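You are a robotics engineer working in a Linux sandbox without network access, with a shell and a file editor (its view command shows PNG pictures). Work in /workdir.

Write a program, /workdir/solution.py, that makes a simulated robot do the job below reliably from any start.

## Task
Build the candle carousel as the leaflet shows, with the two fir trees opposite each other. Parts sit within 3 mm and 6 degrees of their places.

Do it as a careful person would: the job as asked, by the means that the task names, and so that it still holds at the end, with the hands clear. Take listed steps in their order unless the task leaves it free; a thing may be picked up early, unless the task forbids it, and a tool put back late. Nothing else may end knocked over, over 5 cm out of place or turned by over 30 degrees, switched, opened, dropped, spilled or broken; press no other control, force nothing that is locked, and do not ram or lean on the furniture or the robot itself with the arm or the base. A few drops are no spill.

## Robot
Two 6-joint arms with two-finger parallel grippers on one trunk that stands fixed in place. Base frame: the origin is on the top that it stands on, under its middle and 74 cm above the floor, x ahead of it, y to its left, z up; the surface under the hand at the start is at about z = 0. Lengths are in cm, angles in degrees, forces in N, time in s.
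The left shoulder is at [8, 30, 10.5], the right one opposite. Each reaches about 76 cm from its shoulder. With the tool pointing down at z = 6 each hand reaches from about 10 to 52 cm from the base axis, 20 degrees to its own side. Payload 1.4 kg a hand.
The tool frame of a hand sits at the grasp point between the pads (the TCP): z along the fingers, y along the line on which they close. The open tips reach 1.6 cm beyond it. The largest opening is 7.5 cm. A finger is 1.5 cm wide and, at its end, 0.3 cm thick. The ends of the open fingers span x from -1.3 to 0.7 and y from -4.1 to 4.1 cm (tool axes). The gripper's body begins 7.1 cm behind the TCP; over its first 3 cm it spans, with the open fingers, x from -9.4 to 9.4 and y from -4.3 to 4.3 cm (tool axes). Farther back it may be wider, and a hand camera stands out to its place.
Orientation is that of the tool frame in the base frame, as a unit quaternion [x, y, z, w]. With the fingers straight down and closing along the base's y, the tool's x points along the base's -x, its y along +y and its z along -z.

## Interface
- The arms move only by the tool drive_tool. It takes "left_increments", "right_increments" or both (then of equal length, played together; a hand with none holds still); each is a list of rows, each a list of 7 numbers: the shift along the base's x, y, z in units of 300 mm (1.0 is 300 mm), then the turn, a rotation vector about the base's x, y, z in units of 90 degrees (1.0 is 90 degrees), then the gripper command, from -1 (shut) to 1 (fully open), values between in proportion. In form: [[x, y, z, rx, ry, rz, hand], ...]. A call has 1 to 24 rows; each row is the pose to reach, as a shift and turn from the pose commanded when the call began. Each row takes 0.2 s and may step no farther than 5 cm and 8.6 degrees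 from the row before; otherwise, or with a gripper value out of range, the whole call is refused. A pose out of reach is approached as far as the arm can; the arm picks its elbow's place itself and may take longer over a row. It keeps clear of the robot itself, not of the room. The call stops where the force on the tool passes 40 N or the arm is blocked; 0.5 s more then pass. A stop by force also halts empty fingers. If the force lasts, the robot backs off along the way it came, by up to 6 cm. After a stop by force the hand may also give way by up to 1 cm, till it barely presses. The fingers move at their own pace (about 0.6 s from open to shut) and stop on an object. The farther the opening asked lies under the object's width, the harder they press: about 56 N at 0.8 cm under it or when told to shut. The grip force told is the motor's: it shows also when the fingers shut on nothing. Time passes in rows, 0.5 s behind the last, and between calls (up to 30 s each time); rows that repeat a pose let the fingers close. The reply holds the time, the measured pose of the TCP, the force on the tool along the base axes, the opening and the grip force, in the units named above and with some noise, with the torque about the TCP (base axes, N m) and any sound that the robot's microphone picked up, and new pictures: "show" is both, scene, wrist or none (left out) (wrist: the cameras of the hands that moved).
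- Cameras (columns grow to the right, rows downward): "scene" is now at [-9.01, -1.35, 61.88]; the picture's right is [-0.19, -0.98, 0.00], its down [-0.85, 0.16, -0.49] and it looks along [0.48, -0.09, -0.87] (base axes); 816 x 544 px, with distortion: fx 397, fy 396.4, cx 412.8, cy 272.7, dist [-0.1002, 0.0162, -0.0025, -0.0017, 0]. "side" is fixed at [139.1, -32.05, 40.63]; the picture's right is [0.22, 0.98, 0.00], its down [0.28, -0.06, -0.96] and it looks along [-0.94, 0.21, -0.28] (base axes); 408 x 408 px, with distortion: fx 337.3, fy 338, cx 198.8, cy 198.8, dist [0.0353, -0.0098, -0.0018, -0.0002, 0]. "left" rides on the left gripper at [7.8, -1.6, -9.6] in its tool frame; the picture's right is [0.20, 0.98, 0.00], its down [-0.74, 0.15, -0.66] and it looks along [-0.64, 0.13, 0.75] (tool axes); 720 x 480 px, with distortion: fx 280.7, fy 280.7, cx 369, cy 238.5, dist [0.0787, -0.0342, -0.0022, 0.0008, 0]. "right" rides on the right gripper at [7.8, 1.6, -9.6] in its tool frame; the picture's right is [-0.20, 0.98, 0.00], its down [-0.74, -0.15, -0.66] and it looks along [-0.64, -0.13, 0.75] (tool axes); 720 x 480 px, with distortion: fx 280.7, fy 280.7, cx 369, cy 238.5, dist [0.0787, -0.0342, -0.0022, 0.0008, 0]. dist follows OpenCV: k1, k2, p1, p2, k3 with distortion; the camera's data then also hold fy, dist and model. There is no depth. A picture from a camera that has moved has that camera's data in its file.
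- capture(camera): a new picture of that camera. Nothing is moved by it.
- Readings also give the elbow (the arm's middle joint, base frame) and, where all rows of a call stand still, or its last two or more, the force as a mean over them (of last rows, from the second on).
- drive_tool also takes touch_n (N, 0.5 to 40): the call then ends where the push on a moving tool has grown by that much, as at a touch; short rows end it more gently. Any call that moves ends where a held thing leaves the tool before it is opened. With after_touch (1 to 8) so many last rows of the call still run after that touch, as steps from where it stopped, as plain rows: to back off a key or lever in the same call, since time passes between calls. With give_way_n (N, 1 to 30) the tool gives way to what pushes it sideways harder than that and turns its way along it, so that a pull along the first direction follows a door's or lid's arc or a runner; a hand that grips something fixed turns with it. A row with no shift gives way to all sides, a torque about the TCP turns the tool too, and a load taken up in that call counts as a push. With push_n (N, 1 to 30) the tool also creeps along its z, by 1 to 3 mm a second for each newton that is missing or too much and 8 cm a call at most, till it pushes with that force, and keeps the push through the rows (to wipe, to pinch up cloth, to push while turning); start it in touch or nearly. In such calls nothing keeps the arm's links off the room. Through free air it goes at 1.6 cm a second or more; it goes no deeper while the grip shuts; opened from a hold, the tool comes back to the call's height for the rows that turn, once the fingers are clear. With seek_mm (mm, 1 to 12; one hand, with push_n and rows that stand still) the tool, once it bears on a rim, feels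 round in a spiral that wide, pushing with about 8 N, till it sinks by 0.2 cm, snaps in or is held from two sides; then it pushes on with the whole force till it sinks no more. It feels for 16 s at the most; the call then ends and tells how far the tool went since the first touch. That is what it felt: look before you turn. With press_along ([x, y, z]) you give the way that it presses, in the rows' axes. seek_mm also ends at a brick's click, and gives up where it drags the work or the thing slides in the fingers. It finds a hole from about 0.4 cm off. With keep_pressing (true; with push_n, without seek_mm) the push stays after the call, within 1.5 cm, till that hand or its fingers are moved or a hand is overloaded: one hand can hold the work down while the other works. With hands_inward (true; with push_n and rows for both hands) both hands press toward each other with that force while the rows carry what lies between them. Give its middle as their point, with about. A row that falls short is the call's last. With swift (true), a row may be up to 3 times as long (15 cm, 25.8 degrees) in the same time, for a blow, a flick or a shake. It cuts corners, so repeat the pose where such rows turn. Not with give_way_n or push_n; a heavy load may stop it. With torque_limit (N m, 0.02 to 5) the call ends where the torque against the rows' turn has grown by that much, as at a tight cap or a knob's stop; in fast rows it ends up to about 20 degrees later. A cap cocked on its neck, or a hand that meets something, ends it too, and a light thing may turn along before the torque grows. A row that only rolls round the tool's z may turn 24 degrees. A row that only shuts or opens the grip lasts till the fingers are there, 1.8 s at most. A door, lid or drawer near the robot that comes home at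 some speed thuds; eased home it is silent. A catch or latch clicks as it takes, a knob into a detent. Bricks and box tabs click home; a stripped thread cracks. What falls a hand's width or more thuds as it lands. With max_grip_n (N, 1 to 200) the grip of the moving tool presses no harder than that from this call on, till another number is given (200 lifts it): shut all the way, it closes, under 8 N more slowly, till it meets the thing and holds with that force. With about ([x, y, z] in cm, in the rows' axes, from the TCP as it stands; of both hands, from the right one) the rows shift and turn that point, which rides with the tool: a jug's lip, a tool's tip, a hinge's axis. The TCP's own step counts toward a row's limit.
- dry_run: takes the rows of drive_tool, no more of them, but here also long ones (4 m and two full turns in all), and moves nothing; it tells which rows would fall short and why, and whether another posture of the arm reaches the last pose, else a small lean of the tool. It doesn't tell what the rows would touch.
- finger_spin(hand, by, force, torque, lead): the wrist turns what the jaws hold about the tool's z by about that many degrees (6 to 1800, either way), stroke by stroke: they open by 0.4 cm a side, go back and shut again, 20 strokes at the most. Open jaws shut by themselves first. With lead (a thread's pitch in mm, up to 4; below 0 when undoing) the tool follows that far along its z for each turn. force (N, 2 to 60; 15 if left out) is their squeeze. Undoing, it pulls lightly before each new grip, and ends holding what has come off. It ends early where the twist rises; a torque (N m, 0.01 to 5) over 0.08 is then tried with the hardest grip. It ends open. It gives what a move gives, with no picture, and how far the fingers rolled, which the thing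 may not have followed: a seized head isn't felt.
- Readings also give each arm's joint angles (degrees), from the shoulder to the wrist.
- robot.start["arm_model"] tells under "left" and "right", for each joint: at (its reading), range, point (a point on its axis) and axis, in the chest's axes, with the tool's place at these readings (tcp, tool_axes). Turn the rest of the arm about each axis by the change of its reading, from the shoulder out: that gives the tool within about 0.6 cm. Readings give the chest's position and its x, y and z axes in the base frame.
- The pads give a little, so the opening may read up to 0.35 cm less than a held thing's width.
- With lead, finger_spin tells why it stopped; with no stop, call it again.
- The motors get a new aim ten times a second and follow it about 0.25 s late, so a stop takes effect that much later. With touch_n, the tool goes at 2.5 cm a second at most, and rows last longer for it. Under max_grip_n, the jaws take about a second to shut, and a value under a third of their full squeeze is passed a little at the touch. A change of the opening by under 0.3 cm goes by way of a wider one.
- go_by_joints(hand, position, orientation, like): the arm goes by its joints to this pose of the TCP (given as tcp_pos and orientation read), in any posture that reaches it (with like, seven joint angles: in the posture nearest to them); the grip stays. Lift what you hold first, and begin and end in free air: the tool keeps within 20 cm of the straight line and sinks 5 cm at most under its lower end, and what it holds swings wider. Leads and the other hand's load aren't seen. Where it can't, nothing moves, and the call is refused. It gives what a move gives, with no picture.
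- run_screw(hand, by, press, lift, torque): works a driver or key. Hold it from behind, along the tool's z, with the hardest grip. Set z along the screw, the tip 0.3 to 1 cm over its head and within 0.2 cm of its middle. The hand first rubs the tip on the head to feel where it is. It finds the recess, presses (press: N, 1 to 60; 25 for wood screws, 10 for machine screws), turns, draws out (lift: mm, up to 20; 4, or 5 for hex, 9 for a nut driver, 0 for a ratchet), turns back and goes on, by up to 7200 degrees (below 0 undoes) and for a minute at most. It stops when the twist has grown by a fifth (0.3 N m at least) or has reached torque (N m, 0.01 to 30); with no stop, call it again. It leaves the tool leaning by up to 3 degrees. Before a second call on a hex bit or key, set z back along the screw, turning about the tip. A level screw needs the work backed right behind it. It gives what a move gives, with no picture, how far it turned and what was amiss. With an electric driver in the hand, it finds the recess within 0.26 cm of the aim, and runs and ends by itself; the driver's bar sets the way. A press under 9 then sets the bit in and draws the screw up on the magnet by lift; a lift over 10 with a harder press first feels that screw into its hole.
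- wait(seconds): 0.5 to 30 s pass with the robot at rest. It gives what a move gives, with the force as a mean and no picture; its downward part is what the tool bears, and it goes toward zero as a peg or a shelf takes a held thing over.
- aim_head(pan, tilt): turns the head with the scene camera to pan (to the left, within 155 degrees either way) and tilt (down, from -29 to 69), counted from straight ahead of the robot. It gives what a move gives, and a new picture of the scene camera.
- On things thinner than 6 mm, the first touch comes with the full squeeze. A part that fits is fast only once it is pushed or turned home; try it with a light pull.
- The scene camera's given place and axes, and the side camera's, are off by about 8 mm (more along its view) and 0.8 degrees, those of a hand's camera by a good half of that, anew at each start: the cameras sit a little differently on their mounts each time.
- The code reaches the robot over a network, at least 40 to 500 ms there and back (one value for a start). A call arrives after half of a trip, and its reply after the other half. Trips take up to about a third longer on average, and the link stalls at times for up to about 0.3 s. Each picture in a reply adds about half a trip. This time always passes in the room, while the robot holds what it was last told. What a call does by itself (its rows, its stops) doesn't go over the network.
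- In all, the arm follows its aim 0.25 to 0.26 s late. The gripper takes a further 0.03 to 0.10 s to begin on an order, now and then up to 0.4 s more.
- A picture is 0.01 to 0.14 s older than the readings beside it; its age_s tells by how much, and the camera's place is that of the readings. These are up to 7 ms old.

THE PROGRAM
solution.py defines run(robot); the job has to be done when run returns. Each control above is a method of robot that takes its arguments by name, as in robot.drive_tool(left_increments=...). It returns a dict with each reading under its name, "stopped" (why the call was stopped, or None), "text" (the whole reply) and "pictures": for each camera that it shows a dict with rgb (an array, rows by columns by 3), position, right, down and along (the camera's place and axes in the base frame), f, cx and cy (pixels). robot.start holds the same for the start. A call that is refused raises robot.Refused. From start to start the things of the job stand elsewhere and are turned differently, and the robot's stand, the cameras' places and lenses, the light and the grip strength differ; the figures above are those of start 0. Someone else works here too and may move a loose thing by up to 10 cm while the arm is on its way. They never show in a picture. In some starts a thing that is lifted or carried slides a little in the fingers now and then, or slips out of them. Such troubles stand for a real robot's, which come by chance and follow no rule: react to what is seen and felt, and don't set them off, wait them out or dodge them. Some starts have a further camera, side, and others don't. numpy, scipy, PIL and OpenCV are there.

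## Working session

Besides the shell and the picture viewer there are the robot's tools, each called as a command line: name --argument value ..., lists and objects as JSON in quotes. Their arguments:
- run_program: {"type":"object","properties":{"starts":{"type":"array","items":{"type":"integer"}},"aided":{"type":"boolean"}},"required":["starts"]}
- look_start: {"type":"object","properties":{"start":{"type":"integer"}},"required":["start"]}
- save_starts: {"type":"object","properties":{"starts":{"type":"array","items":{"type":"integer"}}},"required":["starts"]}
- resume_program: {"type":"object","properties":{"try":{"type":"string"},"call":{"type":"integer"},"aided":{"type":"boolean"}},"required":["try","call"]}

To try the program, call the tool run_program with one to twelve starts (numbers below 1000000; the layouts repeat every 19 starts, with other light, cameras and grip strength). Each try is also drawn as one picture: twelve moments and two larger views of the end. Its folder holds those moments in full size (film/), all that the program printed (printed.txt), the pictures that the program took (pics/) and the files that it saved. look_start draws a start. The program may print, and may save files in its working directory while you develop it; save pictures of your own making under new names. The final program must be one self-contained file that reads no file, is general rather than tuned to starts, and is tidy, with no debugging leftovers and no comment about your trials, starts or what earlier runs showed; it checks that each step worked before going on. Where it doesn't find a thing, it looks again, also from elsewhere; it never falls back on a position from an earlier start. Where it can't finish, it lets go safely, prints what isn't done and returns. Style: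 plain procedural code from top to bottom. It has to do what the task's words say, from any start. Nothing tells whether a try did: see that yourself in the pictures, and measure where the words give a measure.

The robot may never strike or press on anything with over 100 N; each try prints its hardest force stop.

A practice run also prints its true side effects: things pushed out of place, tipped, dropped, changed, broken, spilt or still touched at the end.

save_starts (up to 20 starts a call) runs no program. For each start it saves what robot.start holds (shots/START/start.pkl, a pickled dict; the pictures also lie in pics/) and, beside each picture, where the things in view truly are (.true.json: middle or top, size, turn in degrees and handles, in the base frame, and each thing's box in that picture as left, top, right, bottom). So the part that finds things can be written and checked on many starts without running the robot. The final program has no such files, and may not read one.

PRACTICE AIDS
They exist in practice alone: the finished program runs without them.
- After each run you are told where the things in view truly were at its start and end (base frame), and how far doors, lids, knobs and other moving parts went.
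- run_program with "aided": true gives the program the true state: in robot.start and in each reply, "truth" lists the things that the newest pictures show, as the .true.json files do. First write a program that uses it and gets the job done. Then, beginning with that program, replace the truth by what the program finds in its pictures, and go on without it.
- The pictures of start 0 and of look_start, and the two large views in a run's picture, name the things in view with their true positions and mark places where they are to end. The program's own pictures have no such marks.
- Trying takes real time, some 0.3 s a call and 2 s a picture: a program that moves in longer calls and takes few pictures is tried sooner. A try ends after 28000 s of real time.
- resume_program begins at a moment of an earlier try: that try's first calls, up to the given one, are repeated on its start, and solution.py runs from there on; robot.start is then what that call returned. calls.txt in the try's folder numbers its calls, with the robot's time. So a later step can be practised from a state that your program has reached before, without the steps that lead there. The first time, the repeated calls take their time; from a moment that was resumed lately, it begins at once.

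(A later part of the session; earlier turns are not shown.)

```bash
cd /workdir; cat src/d_arm.py; cat w/rep.py; cat w/harness.py
```

```text
# ---------------------------------------------------------------- an arm and its errors

JOINTS = [0, 1, 3, 4, 5, 6]
OPEN = 7.5
REST_HEIGHT = 28
STRAIGHT_ELBOW, FOLDED_ELBOW = 18, 155
# Degrees by which each joint trails its command, and the play of the first, which its reading does not show.
FRICTION = np.array([0.24, 0.38, 0.25, 0.25, 0.25, 0.18])
PLAY = np.array([0.13, 0, 0, 0, 0, 0])
# About how far (cm) a degree of each joint moves the hand.
LEVERS = np.array([0.8, 0.8, 0.7, 0.4, 0.3, 0.2])

# What may be amiss: joint zeros (degrees), sag under load (degrees per N m), the arm's stand (cm), the tool (cm, degrees).
ERROR_SIZES = np.array([2.0] * 6 + [0.4] * 4 + [1.1, 1.1, 0.3] + [0.12] * 3 + [0.4] * 3)
LEFT_OVER = np.r_[[0.08] * 3, np.radians([0.15] * 3)]


class Trouble(Exception):
    """A step that did not work."""


def read_pose(reply, side):
    return pose(reply[side + "_tcp_pos"], Rotation.from_quat(reply[side + "_orientation"]).as_matrix())


def make_arm(start, side):
    model, chest = start["arm_model"][side], pose(start["chest position"], np.array(start["chest axes"]).T)
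    read = read_pose(start, side)
    arm = Record(
        side=side, zero=np.array(model["at"])[JOINTS], limits=np.array(model["range"])[JOINTS],
        points=apply(chest, np.array(model["point"])[JOINTS]), axes=unit(np.array(model["axis"])[JOINTS]) @ chest[:3, :3].T,
        tool=chest @ pose(model["tcp"], Rotation.from_matrix(np.array(model["tool_axes"]).T).as_matrix()),
        errors=np.zeros(len(ERROR_SIZES)), doubt=np.eye(len(ERROR_SIZES)), sightings=[], last_miss=np.zeros(6),
        command=read, lag=np.zeros(6), opening=OPEN, load=None, hand=node(side + " hand", PALM, None, read))
    arm.camera = node(side, None, arm.hand, inverse(read) @ camera_pose(start["pictures"][side]))
    arm.fingers = [node(side + " finger", finger_form(sign), arm.hand) for sign in (1, -1)]
    arm.q = arm.home = arm.seen_at = arm.zero
    return arm


def twist_between(A, B):
    """The shift and the turn (base axes) that take pose A to pose B."""
    return np.r_[B[:3, 3] - A[:3, 3], cv2.Rodrigues(B[:3, :3] @ A[:3, :3].T)[0].ravel()]


def twisted(T, twist):
    return pose(T[:3, 3] + twist[:3], turned(twist[3:]) @ T[:3, :3])


def chain(arm, q):
    """For these joint angles: the tool's pose, a point on each joint's axis, and the axes."""
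    T, points, axes = np.eye(4), [], []
    for point, axis, angle in zip(arm.points, arm.axes, np.radians(q - arm.zero)):
        points.append(T[:3, :3] @ point + T[:3, 3])
        axes.append(T[:3, :3] @ axis)
        R = turned(axis * angle)
        T = T @ pose(point - R @ point, R)
    return T @ arm.tool, np.array(points), np.array(axes)


def jacobian(T, points, axes):
    return np.radians(np.c_[np.cross(axes, T[:3, 3] - points), axes].T)


def weight_torques(arm, q):
    """Roughly the torque (N m) that the arm's own weight puts on its four middle joints."""
    T, points, axes = chain(arm, q)
    centres = np.array([points[1:3].mean(0), points[2:4].mean(0), points[4], points[5], T[:3, 3] - 10 * T[:3, 2]])
    levers = np.einsum("jkx,jx->jk", np.cross(centres - points[1:5, None], -UP), axes[1:5])
    return np.triu(np.ones((4, 5))) * levers @ [1.3, 1.0, 0.45, 0.4, 0.7] * 0.0981


def modelled_pose(arm, q, torques):
    """Where the tool is by the errors learnt so far, and how that changes with each of them."""
    e = arm.errors * ERROR_SIZES
    T, points, axes = chain(arm, q + e[:6] + np.r_[0, e[6:10] * torques, 0])
    J, R = jacobian(T, points, axes), T[:3, :3]
    T = pose(e[10:13]) @ T @ pose(e[13:16], turned(np.radians(e[16:])))
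    return T, np.c_[J, J[:, 1:5] * torques, np.eye(6)[:, :3], np.kron(np.diag([1, np.radians(1)]), R)] * ERROR_SIZES


def nearness(arm, q):
    return np.exp(-0.5 * (length(q - arm.seen_at) / 25) ** 2)


def true_pose(arm, q):
    """The best guess of the tool's pose; near the posture of the last look, that look counts in full."""
    return twisted(modelled_pose(arm, q, weight_torques(arm, q))[0], arm.last_miss * nearness(arm, q))


def learn_errors(arm, posture, sighted, free):
    """Take note that a picture showed the hand at a pose in a posture, and fit the arm's errors to all such sightings."""
    basis = np.kron(np.eye(2), sighted[:3, :3]) @ free.basis
    arm.sightings.append((posture, weight_torques(arm, posture), sighted,
                          np.linalg.inv(basis @ free.doubt @ basis.T + np.diag(LEFT_OVER ** 2))))
    for _ in range(2):
        H, g = np.eye(len(arm.errors)), -arm.errors
        for q, torques, seen, weight in arm.sightings:
            T, X = modelled_pose(arm, q, torques)
            miss = twist_between(T, seen)
            weight = weight / (1 + (miss @ weight @ miss) / 30 * (len(arm.sightings) > 4))
            H, g = H + X.T @ weight @ X, g + X.T @ weight @ miss
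        arm.doubt = np.linalg.inv(H)
        arm.errors = arm.errors + arm.doubt @ g
    arm.seen_at = posture
    arm.last_miss = twist_between(modelled_pose(arm, posture, weight_torques(arm, posture))[0], sighted)


def hand_freedom(arm):
    """How far the hand may be from where it is thought to be."""
    X = modelled_pose(arm, arm.q, weight_torques(arm, arm.q))[1]
    local = np.kron(np.eye(2), arm.hand.T[:3, :3].T)
    free = freedom(arm.hand, 1, 1)
    free.basis = np.linalg.cholesky(local @ (X @ arm.doubt @ X.T + np.diag(2 * LEFT_OVER) ** 2) @ local.T)
    return free


def solve_joints(arm, T, q, truly=True, within=0.003):
    """Joint angles near q that bring the tool to T (truly, or as it is read), or None if none come within so many cm."""
    scale = np.array([1, 1, 1, 20, 20, 20])
    low, high = (arm.limits + truly * np.array([2, -2])).T
    low[2] = STRAIGHT_ELBOW if truly else low[2]
    for _ in range(40):
        links = chain(arm, q)
        miss = twist_between(true_pose(arm, q) if truly else links[0], T) * scale
        if length(miss) < 0.003:
            return q
        J = jacobian(*links) * scale[:, None]
        step = J.T @ np.linalg.solve(J @ J.T + 1e-4 * np.eye(6), miss)
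        q, before = np.clip(q + step * min(1, 20 / np.abs(step).max()), low, high), q
        if length(q - before) < 1e-3:
            break
    return q if length(miss) < within else None


def heading_to(arm, point):
    return bearing(point - arm.points[0])


def joints_for(arm, T):
    """The arm's everyday posture for the true tool pose T, or None."""
    q = arm.home.copy()
    q[0] += wrap(heading_to(arm, T[:3, 3]) - heading_to(arm, arm.tool[:3, 3])) * arm.axes[0, 2]
    q[3] -= 30
    return solve_joints(arm, T, q)


def raised(T, height):
    return pose(UP * height) @ T


def backed(T, distance):
    return T @ pose((0, 0, -distance))


def swung_round(arm, T, degrees):
    """The pose T turned about the arm's first joint."""
    return about_z(degrees, arm.points[0]) @ pose(-arm.points[0]) @ T


def tool_pose(at, heading, pitch):
    """Fingers down and closing across the heading, then raised toward it by pitch."""
    return about_z(heading, at) @ pose(rotation=turned([0, -np.radians(pitch), 0]) @ np.diag([-1.0, 1, -1]))


def take_reading(job, reply):
    job.reply = reply
    for arm in job.arms:
        rough = np.array(reply[arm.side + "_joint angles"])[JOINTS]
        exact = solve_joints(arm, read_pose(reply, arm.side), rough, truly=False)
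        read = rough if exact is None else exact
        arm.q = np.clip(arm.q, read - PLAY, read + PLAY)
        arm.gap = reply[arm.side + "_finger_gap"]
        arm.hand.T = true_pose(arm, arm.q)
        for finger, sign in zip(arm.fingers, (1, -1)):
            finger.T = pose((0, sign * arm.gap / 2, 0))


# ---------------------------------------------------------------- keeping clear

def moved_balls(T, balls):
    return np.c_[apply(T, balls[:, :3]), balls[:, 3]]


def hand_balls(arm, gap, load=None):
    """Balls that stand for the gripper, its camera and a load (form and pose), in the tool frame."""
    lens = arm.camera.T[:3, 3] * [0, 1, 0] + [8.5, 0, -10.45]
    finger = FINGER_BALLS + [0, gap / 2, 0, 0]
    parts = [finger, finger * [1, -1, 1, 1], PALM_BALLS, row_of_balls((-2, 0, -11.5), lens, 0.8), [[*lens, 1.3]]]
    if load:
        points = apply(load[1], outline(load[0], np.array([100.0, 100, 5]), 0.9)[0])
        parts.append(np.c_[points, np.zeros(len(points))])
    return np.vstack(parts)


def arm_balls(arm, q, in_hand):
    """Balls round the whole arm in the posture q: first the hand's, last the upper arm's."""
    e = arm.errors * ERROR_SIZES
    _, points, axes = chain(arm, q + e[:6])
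    _, shoulder, elbow, wrist, yoke, _ = points + e[10:13]
    forearm = elbow + 6 * unit(np.cross(wrist - elbow, axes[2]))
    motor = yoke + axes[4] * np.sign((yoke - wrist) @ axes[4]) * 4
    return np.vstack([moved_balls(true_pose(arm, q), in_hand), [[*motor, 4.2]], row_of_balls(wrist, forearm, 3.5),
                      row_of_balls(forearm, elbow, 4.2), row_of_balls(elbow, shoulder, 3.6)])


def held(arm):
    return arm.load and (arm.load.form, arm.load.T)


def other(job, arm):
    return job.arms[arm is job.arms[0]]


def balls_now(arm):
    return arm_balls(arm, arm.q, hand_balls(arm, arm.gap, held(arm)))


def obstacles(job, arm, but=None):
    """The things that this arm has to keep clear of, and the balls of the other arm."""
    things = [t for t in job.things + job.fixtures if t not in [but] + [a.load for a in job.arms]]
    return things, balls_now(other(job, arm))


def clearance(balls, around):
    """The least distance of the balls from the table and the obstacles; 3 cm stands for plenty."""
    things, others = around
    least = min(3.0, (balls[:, 2] - balls[:, 3]).min())
    for thing in things:
        p = apply(inverse(world(thing)), balls[:, :3])
        close = length(p - np.clip(p, thing.form.low, thing.form.high)) - balls[:, 3] < max(least, 0)
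        if close.any():
            least = min(least, (distance_to(thing, balls[close, :3]) - balls[close, 3]).min())
    return min(least, (cdist(balls[:, :3], others[:, :3]) - 1.15 * (balls[:, 3:] + others[:, 3])).min() - 0.4)


def room_in(arm, q, in_hand, around):
    """The arm's clearance in this posture; it also has to keep off its own shoulder."""
    balls = arm_balls(arm, q, in_hand)
    hand, own = balls[:len(in_hand)], np.r_[balls[-5:, :3], [balls[-1, :3] - 5 * UP]]
    return min(clearance(balls, around), 2 * ((cdist(hand[:, :3], own) - hand[:, 3:]).min() - 6.1), (FOLDED_ELBOW - q[2]) / 2)


def joint_line(corners, step):
    return [corners[0]] + [q for a, b in zip(corners, corners[1:])
                           for q in np.linspace(a, b, 1 + int(np.ceil(length((b - a) * LEVERS) / step)))[1:]]


def plan_path(job, arm, goal, gap):
    """Corners of a clear way through the joints to the goal: straight, over the top, or else found at random."""
    around, in_hand, start = obstacles(job, arm), hand_balls(arm, max(gap, arm.gap), held(arm)), arm.q
    room = lambda q: room_in(arm, q, in_hand, around)
    apart = lambda a, b: length((b - a) * LEVERS)
    ends = [(start, room(start) - 0.15), (goal, room(goal) - 0.15)]
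    margin = 1.5 if len(arm.sightings) > 3 else 2.9

    def clear(*corners):
        line = joint_line(corners, 1.0)[1:]
        return all(room(q) >= min([margin] + [least + 0.12 * apart(q, end) for end, least in ends]) for q in line[3::6] + line)

    def above(q):
        found = [solve_joints(arm, raised(true_pose(arm, q), height), q) for height in (3, 7)]
        return [q] + [p for p in found if p is not None] + [q - [0, rise, 0, 0, 0, 0] for rise in (6, 14)]

    def within_limits(q):
        return np.clip(q, arm.limits[:, 0] + 2, arm.limits[:, 1] - 2)

    ways = [[start, within_limits(a), within_limits(b), goal] for a in above(start) for b in above(goal)]
    for way in sorted(ways, key=lambda way: sum(map(apart, way, way[1:]))):
        if clear(*way):
            return way
    trees, rng = ([[start]], [[goal]]), np.random.default_rng(0)
    for turn in range(1500):
        tree, facing = trees[turn % 2], trees[1 - turn % 2]
        target = within_limits(start + rng.uniform() * (goal - start) + rng.normal(size=6) * [20, 25, 25, 25, 15, 15] - [0, 10, 0, 0, 0, 0])
        way = min(tree, key=lambda way: apart(way[-1], target))
        q = way[-1] + (target - way[-1]) * min(1, rng.uniform(3, 15) / apart(way[-1], target))
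        if clear(way[-1], q):
            tree.append(way + [q])
            rest = min(facing, key=lambda way: apart(way[-1], q))
            if clear(q, rest[-1]):
                way, short = (tree[-1] + rest[::-1])[::-1 if turn % 2 else 1], [start]
                while len(way) > 1:
                    way = way[next((k for k in range(len(way) - 1, 1, -1) if clear(way[0], way[k])), 1):]
                    short.append(way[0])
                return short
    raise Trouble(f"no clear way for the {arm.side} arm")


# ---------------------------------------------------------------- moving

def play(job, arm, poses, **options):
    """Send the tool through these poses, given as they are read. Tells why it stopped short, if it did."""
    for first in range(0, len(poses), 24):
        part = poses[first:first + 24]
        grip = 2 * arm.opening / OPEN - 1
        rows = [[*map(float, twist_between(arm.command, T) / np.repeat([30, np.pi / 2], 3)), float(grip)] for T in part]
        try:
            reply = job.robot.drive_tool(**{arm.side + "_increments": rows}, show="none", **options)
        except job.robot.Refused as refusal:
            return str(refusal)
        take_reading(job, reply)
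        arm.command = part[-1]
        if reply["stopped"] or "out of reach" in reply["text"]:
            arm.command, arm.lag = read_pose(reply, arm.side), np.zeros(6)
            return reply["stopped"] or "out of reach"
    return None


def pose_line(A, B, step):
    twist = twist_between(A, B)
    count = int(np.ceil(max(length(twist[:3]) / step, length(twist[3:]) / np.radians(min(7, 4 * step)), 1e-9)))
    return [twisted(A, twist * k / count) for k in range(1, count + 1)]


def travel(job, arm, T, opening=None):
    """Take the hand to the true pose T by a clear way."""
    goal = joints_for(arm, T)
    if goal is None:
        raise Trouble(f"out of the {arm.side} arm's reach")
    arm.opening = arm.opening if opening is None else opening
    poses = []
    for q in joint_line(plan_path(job, arm, goal, arm.opening), 3.0)[1:]:
        poses += pose_line((poses or [arm.command])[-1], chain(arm, q)[0], 3.5)
    arm.lag = np.zeros(6)
    stop = play(job, arm, poses + poses[-1:])
    if stop:
        raise Trouble(f"the {arm.side} arm was stopped: {stop}")


def follow(job, arm, poses):
    """Move the hand through these true poses; each joint is told a little more, to get over its friction."""
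    q, lead, read = arm.q, np.zeros(6), []
    for T in poses:
        q, before = solve_joints(arm, T, q, within=1.5), q
        if q is None:
            raise Trouble(f"out of the {arm.side} arm's reach")
        lead = np.clip(lead + (q - before) / 0.15, -1, 1)
        read += pose_line((read or [arm.command])[-1], chain(arm, q + arm.lag + lead * FRICTION)[0], 3.5)
    stop = play(job, arm, read)
    if stop:
        raise Trouble(f"the {arm.side} arm was stopped: {stop}")
    return q - arm.q


def slide(job, arm, T, step=0.8):
    return follow(job, arm, pose_line(arm.hand.T, T, step))


def settle(job, arm, T, within=0.05, tries=3):
    """Bring the hand to T through free air, and correct till its readings say that it is there."""
    for _ in range(tries):
        arm.lag = np.clip(arm.lag + 0.35 * slide(job, arm, T), -0.8, 0.8)
        miss = twist_between(arm.hand.T, T)
        if length(miss[:2]) < within and abs(miss[2]) < 2 * within and length(miss[3:]) < 0.15 * within:
            break


def set_fingers(job, arm, opening, **options):
    arm.opening = opening
    play(job, arm, [arm.command] * 3, **options)
# offline access to a run's pictures
exec(open('/workdir/w/dev2.py').read());exec(open('/workdir/w/why.py').read())
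def pics_of(run):
    calls=[l.split() for l in open(f'/workdir/runs/{run}/calls.txt')];ids=[int(c[0]) for c in calls if c[-1] in('capture','aim_head')]
    F=sorted((f for f in glob.glob(f'/workdir/runs/{run}/pics/*.png') if not os.path.basename(f).startswith('000')),key=lambda f:int(os.path.basename(f).split('_')[0]))
    return dict(zip(ids[len(ids)-len(F):],F))
def crop(run,call,cx,cy,w,h,sc):
    a=cv2.imread(pics_of(run)[call])[::-1,::-1];a=a[cy-h//2:cy+h//2,cx-w//2:cx+w//2]
    a=cv2.resize((255*(a/255)**.7).astype(np.uint8),None,fx=sc,fy=sc,interpolation=cv2.INTER_CUBIC);cv2.putText(a,str(call),(3,14),0,.5,(0,255,255));return a
def load_job(run,ck):
    job=Unp(open(f'/workdir/runs/{run}/ck{ck}.pkl','rb')).load()[0];job.P=pics_of(run);job.run=run
    for t in job.things: t.turn_shows=getattr(t,'turn_shows',True)
    for c in[job.head]+[a.camera for a in job.arms]: c.tint=getattr(c,'tint',np.ones(3,np.float32))
    for t in job.things: t.form=FORMS[t.name]
    return job
MOUNT={}
def views_at(job,calls,gaps={}):
    pics=[loadpic(job.P[c]) for c in calls];sides=[job.P[c].split('_')[-1][:-4] for c in calls];V=[]
    if not MOUNT:
        st=pickle.load(open('/workdir/shots/3/start.pkl','rb'))
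        for s in('left','right'): MOUNT[s]=inverse(read_pose(st,s))@camera_pose(st['pictures'][s])
    for p,s in zip(pics,sides):
        arm=job.arms[s=='right'];T=camera_pose(p)@inverse(MOUNT[s]);q=arm.home.copy();q[0]+=wrap(heading_to(arm,T[:3,3])-heading_to(arm,arm.tool[:3,3]))*arm.axes[0,2];q[3]-=30
        arm.q=solve_joints(arm,T,q,False);arm.hand.T=true_pose(arm,arm.q);arm.gap=gaps.get(s,7.5)
        for f,k in zip(arm.fingers,(1,-1)): f.T=pose((0,k*arm.gap/2,0))
    return [capture(job,job.arms[s=='right'].camera,dict(pictures={s:p})) for p,s in zip(pics,sides)],[job.arms[s=='right'] for s in sides]

exec(open('/workdir/w/util.py').read())
LOGF=open('log.txt','a');DEV=Record(calls=0,truth=None,last=None,seen={},job=None,t0=time.time())
def log(*a): print(f'[{DEV.calls}]',*a,file=LOGF,flush=True)
class Spy:
    def __init__(s,r): s._r=r;s.start=r.start;s.Refused=r.Refused
    def __getattr__(s,n):
        f=getattr(s._r,n)
        def g(**k):
            r=f(**k);DEV.calls+=1;DEV.last=r
            if r.get('truth'): DEV.truth=r['truth']
            if r.get('stopped') or 'out of reach' in r['text'] or 'sound' in r['text']: log('STOPPED',n,r.get('stopped'),[l for l in r['text'].split('\n') if not l.startswith(('left_','right_','chest','head','time','left joints','right joints'))])
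            return r
        return g
def truth_of(name):
    return ' '.join(f"<{t['centre']} {t['yaw']:.0f} t{t['tilt']} {t['foot_top_z']}>" for t in DEV.truth or [] if name in t['name'] and (len([u for u in DEV.truth if name in u['name']])<2 or t['foot_top_z'][0]>1.2))
def deg(t): return t*np.repeat([1,57.3],3)
def off(part,seat): o=off_seat(part,seat);return f'b{o.beside:.2f} z{o.over:.2f} a{o.angle:.1f}'
def wrap_fn(name):
    def d(f): g=globals()[name];globals()[name]=lambda *a,**k:f(g,*a,**k)
    return d
@wrap_fn('look')
def _(g,job,arms,freedoms=()):
    before=[x.hand.T.copy() for x in arms];F=[f.node.T.copy() for f in freedoms];E=g(job,arms,freedoms);tag=sys._getframe(2).f_code.co_name
    for x,B,e in zip(arms,before,E):
        draw(e.view,E,f'v{DEV.calls:03d}{x.side[0]}.jpg',box=(0,0,720,400),flip=True)
        log('look',tag,x.side,'found',int(e.found.sum()),'of',int(e.weight.sum()),'moved',deg(twist_between(B,x.hand.T)),'rest',deg(x.last_miss))
    if freedoms: log(' ',tag,*[f"{f.node.name[:5]}{deg(twist_between(T,f.node.T)).round(2)[[0,1,2]]}{np.degrees(length(twist_between(T,f.node.T)[3:])):.1f} s{support(E,f.node)[0]:.2f}/{support(E,f.node)[1]:.0f}" for f,T in list(zip(freedoms,F))[-2:]])
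    return E
@wrap_fn('press')
def _(g,job,plan,seat,h,w=0):
    b=off(plan.part,seat);r=g(job,plan,seat,h,w);log('press',b,'>',round(h,2),'w'*bool(w),'>',off(plan.part,seat),job.reply[plan.arm.side+'_contact_force']);return r
@wrap_fn('next_plan')
def _(g,job,seats):
    p=g(job,seats);s=p.seat;log('PLAN',p.part.name,place(p.part)[:2].round(1),p.arm.side,'pitch',p.pitch,'turn',round(p.turn),'at',p.at[0],'put',round(p.put or 0),'room',round(p.room,2),'seat',seat_pose(s)[:2,3].round(1));return p
@wrap_fn('set_fingers')
def _(g,job,arm,o,**k):
    g(job,arm,o,**k)
    if o==0: log('shut',arm.side,arm.gap,job.reply[arm.side+'_grasp_force'])
@wrap_fn('sits')
def _(g,job,part,seat):
    r=g(job,part,seat);log('SITS' if r else 'NOT SITTING',part.name,off(part,seat),truth_of(part.name),'t',job.reply['time_s'],'real',round(time.time()-DEV.t0));return r
@wrap_fn('turn_carrier')
def _(g,job,c,a):
    y=bearing(world(c)[:,0]);t=truth_of(c.name);g(job,c,a);log('TURNED',c.name,round(a),round(wrap(bearing(world(c)[:,0])-y)),t,truth_of(c.name))
@wrap_fn('find_again')
def _(g,job,t,views,reach):
    p=place(t);r=g(job,t,views,reach);log('FIND AGAIN',t.name,[v.camera.name for v in views],r,p.round(1),place(t).round(1),truth_of(t.name));return r
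@wrap_fn('measure')
def _(g,views,targets,things):
    E=g(views,targets,things)
    if sys._getframe(2).f_code.co_name=='check_places':
        S=sorted((round(support(E,t)[0],2),round(support(E,t)[1]),t.name) for t in targets if support(E,t)[1]>10);log('check',S[:2])
        if S and S[0][0]<.3: draw(views[0],E,f'v{DEV.calls:03d}s.jpg')
    return E
_print=print
def print(*a,**k):
    if 'file' not in k: log('TROUBLE' if sys.exc_info()[1] else 'PRINT',*a,[f.name for f in __import__('traceback').extract_tb(sys.exc_info()[2]) if f.name!='_'][-4:])
    _print(*a,**k)
@wrap_fn('fill_a_seat')
def _(g,job,seats):
    DEV.job=job;checkpoint(job);g(job,seats)
@wrap_fn('draw_map')
def _(g,job,scene,shots):
    def err(tag):
        TR=true_layout();G=TR[1].T@about_z(180*(abs(wrap(bearing(job.things[1].T[:3,0])-135))>90))@inverse(job.things[1].T)
        log(tag,job.things[1].T[:2,3],' '.join(f"{t.name[:4]} {min(length(u.T[:2,3]-(G@t.T)[:2,3]) for u in TR if u.name==t.name):.2f}" for t in job.things if 'ring' not in t.name),[(f.T[:2,3],round(bearing(f.T[:,0]))) for f in job.fixtures[1:]])
    err('MAP0');g(job,scene,shots);err('MAP');A=job.things+job.fixtures[1:]
    for k,v in enumerate([scene]+shots): draw(v,measure([v],A,A),f'm{k}.jpg',flip=k>0)
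@wrap_fn('plan_path')
def _(g,job,arm,goal,gap):
    try: return g(job,arm,goal,gap)
    except Trouble:
        around,in_hand=obstacles(job,arm),hand_balls(arm,max(gap,arm.gap),held(arm))
        for q in(arm.q,goal):
            B=arm_balls(arm,q,in_hand);T=true_pose(arm,q)
            log('NOPATH',arm.side,q.round(),T[:3,3],[(t.name,round(c,2)) for t in around[0] for c in[(distance_to(t,B[:,:3])-B[:,3]).min()] if c<2],'other',round(clearance(B,([],around[1])),2))
        raise
Record.__reduce__=lambda s:(SimpleNamespace,(),s.__dict__)
class Unp(pickle.Unpickler):
    def find_class(s,m,n): return Record if n=='SimpleNamespace' else super().find_class(m,n)
def checkpoint(job):
    r=job.robot;job.robot=None;rep=job.reply;job.reply=None;pickle.dump((job,DEV.calls),open(f'ck{DEV.calls}.pkl','wb'));job.robot=r;job.reply=rep;log('CHECKPOINT')
def restore(robot,path):
    job,DEV.calls=Unp(open(path if path[0]=='/' else '/workdir/runs/'+path,'rb')).load();job.robot=robot
    for t in job.things: t.turn_shows=getattr(t,'turn_shows',True)
    for c in[job.head]+[a.camera for a in job.arms]: c.tint=getattr(c,'tint',None)
    for t in job.things+job.fixtures: t.form=FORMS.get(t.name,t.form)
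    for new,old in[p for A,B in zip(steps_of(job),job.steps) for p in zip(A,B)]: old.__dict__.update({k:v for k,v in new.__dict__.items() if k!='part'})
    if hasattr(job,'mat_home') and job.mat_home.shape==(3,): job.mat_home=about_z(bearing(job.things[0].T[:,0])+wrap(135-bearing(job.things[0].T[:,0]),180),job.mat_home)
    if not hasattr(job,'mat_home'): job.mat_home=job.things[0].T;job.base_home=inverse(job.things[0].T)@job.things[1].T
    if not hasattr(job,'homes'): job.homes={job.things[1]:job.base_home};note_homes(job)
    if 'left_tcp_pos' in robot.start: take_reading(job,robot.start)
    else: job.reply=dict(time_s=0)
    return job
_run=run
def run(robot):
    import traceback
    try: globals().get('run_',_run)(Spy(robot))
    except Exception as e: log('CRASH',repr(e)[:150],[(f.name,f.lineno) for f in traceback.extract_tb(e.__traceback__) if f.name not in('_','<lambda>')]);print('CRASH',repr(e)[:200])
@wrap_fn('slide_mat')
def _(g,job,thing,goal,w):
    log('SLIDE',thing.name,place(thing),goal,truth_of('base'));g(job,thing,goal,w);log('SLID',place(thing),place(job.things[0]),round(bearing(job.things[0].T[:,0]),1),place(job.things[1]),truth_of('base'),truth_of('hub'))
def sway():
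    T={n:next((np.array(t['centre']) for t in DEV.truth or [] if n in t['name']),np.zeros(3)) for n in('base','hub','crossbar')};return 'true sway hub',(T['hub']-T['base'])[:2].round(1),'bar',(T['crossbar']-T['base'])[:2].round(1)
@wrap_fn('swing_round')
def _(g,job,swing,w):
    a=off_centre(job,swing.carrier);b=sway();g(job,swing,w);log('SWUNG',swing.carrier.name,swing.arm.side,round(swing.angle),-a[:2],*b)
@wrap_fn('leave_knob')
def _(g,job,arm):
    log('LEAVE',-off_centre(job,named(job,'hub')[0])[:2],*sway());g(job,arm)
@wrap_fn('follow')
def _(g,job,arm,poses):
    r=g(job,arm,poses);f=sys._getframe(2).f_code.co_name
    if f in('drag','feel_in','lift_free'): log('follow',f,deg(twist_between(poses[-1],arm.hand.T)).round(2),job.reply[arm.side+'_contact_force'])
    return r
@wrap_fn('limit_pitch')
def _(g,job,plan,seat): g(job,plan,seat);log('pitches',plan.pitches,'upright at',round(pitch_of(inverse(plan.part.T)),1))
@wrap_fn('lift_free')
def _(g,job,plan): g(job,plan);log('lifted',off(plan.part,plan.origin))
@wrap_fn('drag')
def _(g,job,arm,thing,G,w,move):
    log('DRAG',thing.name,arm.side,place(thing),truth_of('base'));r=g(job,arm,thing,G,w,move);log('DRAGGED short',r,truth_of('base'));return r
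```

```bash
cd /workdir; awk -F'[][]' '$2>=690 && $2<=790' runs/027_start308/log.txt | cut -c1-210 | grep -v '^\[[0-9]*\] look ' | head -70
```

```text
[691] CHECKPOINT
[691] PLAN vane [60.9 -8.4] right pitch 48 turn 0 at 1.6 put 0 room 0.71 seat [37.9 -5.9]
[693] check [(np.float64(0.58), 244, 'base'), (np.float64(0.61), 21, 'vane')]
[694]   look_at vane[-0.   -0.08  0.  ]3.2 s0.63/81
[696]   look_at vane[-0.04 -0.02  0.  ]0.1 s0.51/188
[699]   take_hold vane[0.03 0.04 0.  ]1.4 s0.53/184
[702]   take_hold vane[ 0.15 -0.07  0.  ]0.1 s0.52/183
[703] shut right 1.09 38.9
[705]   look_at_load vane[-0.09  0.04 -0.08]1.8 s0.64/160
[705] lifted b0.41 z1.89 a3.6
[707]   look_at turnt[-0.    0.01  0.  ]0.9 s0.00/0 hub[-0.04 -0.05 -0.  ]2.5 s0.56/86
[709]   swing_round turnt[0.   0.   0.01]0.9 s0.02/2 hub[-0.02 -0.01  0.01]1.3 s0.33/78
[712] shut left 1.44 26.5
[713] SWUNG hub left -62 [-0.33 -0.31] true sway hub [-0.8 -0.5] bar [-0.5 -0.4]
[713] pitches (np.float64(30.0), np.float64(66.0)) upright at 49.6
[716]   look_at_load hub[0.06 0.07 0.01]3.5 s0.48/139 vane[-0.03 -0.04  0.01]0.4 s0.66/242
[720]   look_at_seat hub[ 0.01 -0.02  0.01]0.8 s0.47/146 vane[ 0.03  0.01 -0.01]0.2 s0.66/190
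[725]   look_at_seat hub[ 0.01 -0.03  0.  ]1.3 s0.49/150 vane[ 0.01  0.01 -0.01]0.0 s0.66/188
[730]   look_at_seat hub[-0.   -0.02 -0.  ]0.9 s0.49/150 vane[-0.01 -0.01  0.  ]0.1 s0.66/185
[735]   look_at_seat hub[-0.   -0.01 -0.  ]0.1 s0.47/150 vane[-0.01 -0.    0.01]0.0 s0.67/184
[738] follow feel_in [ 0.51  0.27  0.28  0.69 -1.47  0.21] [-1.7, -1.4, -0.9]
[739] press b0.64 z0.95 a1.6 > 0.3  > b0.51 z0.98 a2.1 [2.1, 0.4, 2.2]
[740] press b0.51 z0.98 a2.1 > 0.3 w > b0.61 z0.99 a2.1 [-0.1, -0.6, -0.2]
[742]   look_at hub[-0.   -0.02  0.01]0.6 s0.41/138 vane[-0.01  0.01  0.01]0.1 s0.66/170
[748]   look_at_seat hub[0.01 0.   0.01]0.3 s0.46/142 vane[ 0. -0. -0.]0.0 s0.64/194
[753]   look_at_seat hub[0.02 0.01 0.01]0.9 s0.43/136 vane[-0.01 -0.    0.01]0.0 s0.66/183
[758]   look_at_seat hub[0.01 0.   0.01]0.4 s0.44/140 vane[ 0.   -0.   -0.01]0.0 s0.66/182
[763]   look_at_seat hub[0.02 0.02 0.01]0.7 s0.42/134 vane[-0.  0.  0.]0.0 s0.66/180
[768]   look_at_seat hub[0.01 0.01 0.  ]0.7 s0.43/133 vane[-0.01 -0.   -0.  ]0.0 s0.67/180
[771] follow feel_in [ 0.32  0.16  0.32  0.66 -1.27  0.07] [-2.3, -0.2, -2.2]
[772] press b0.41 z1.00 a1.4 > 0.35  > b0.43 z0.97 a1.5 [0.9, -0.1, 2.7]
[773] press b0.43 z0.97 a1.5 > 0.35 w > b0.38 z1.00 a1.8 [3.2, 0.2, 2.8]
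[775]   look_at hub[ 0.01 -0.   -0.  ]1.8 s0.40/138 vane[0.   0.01 0.01]0.1 s0.67/168
[781]   look_at_seat hub[-0.   -0.01 -0.  ]1.4 s0.46/144 vane[ 0.01  0.   -0.01]0.1 s0.67/172
[786]   look_at_seat hub[-0.01  0.01 -0.  ]0.8 s0.46/146 vane[-0.01 -0.    0.  ]0.0 s0.68/174
```

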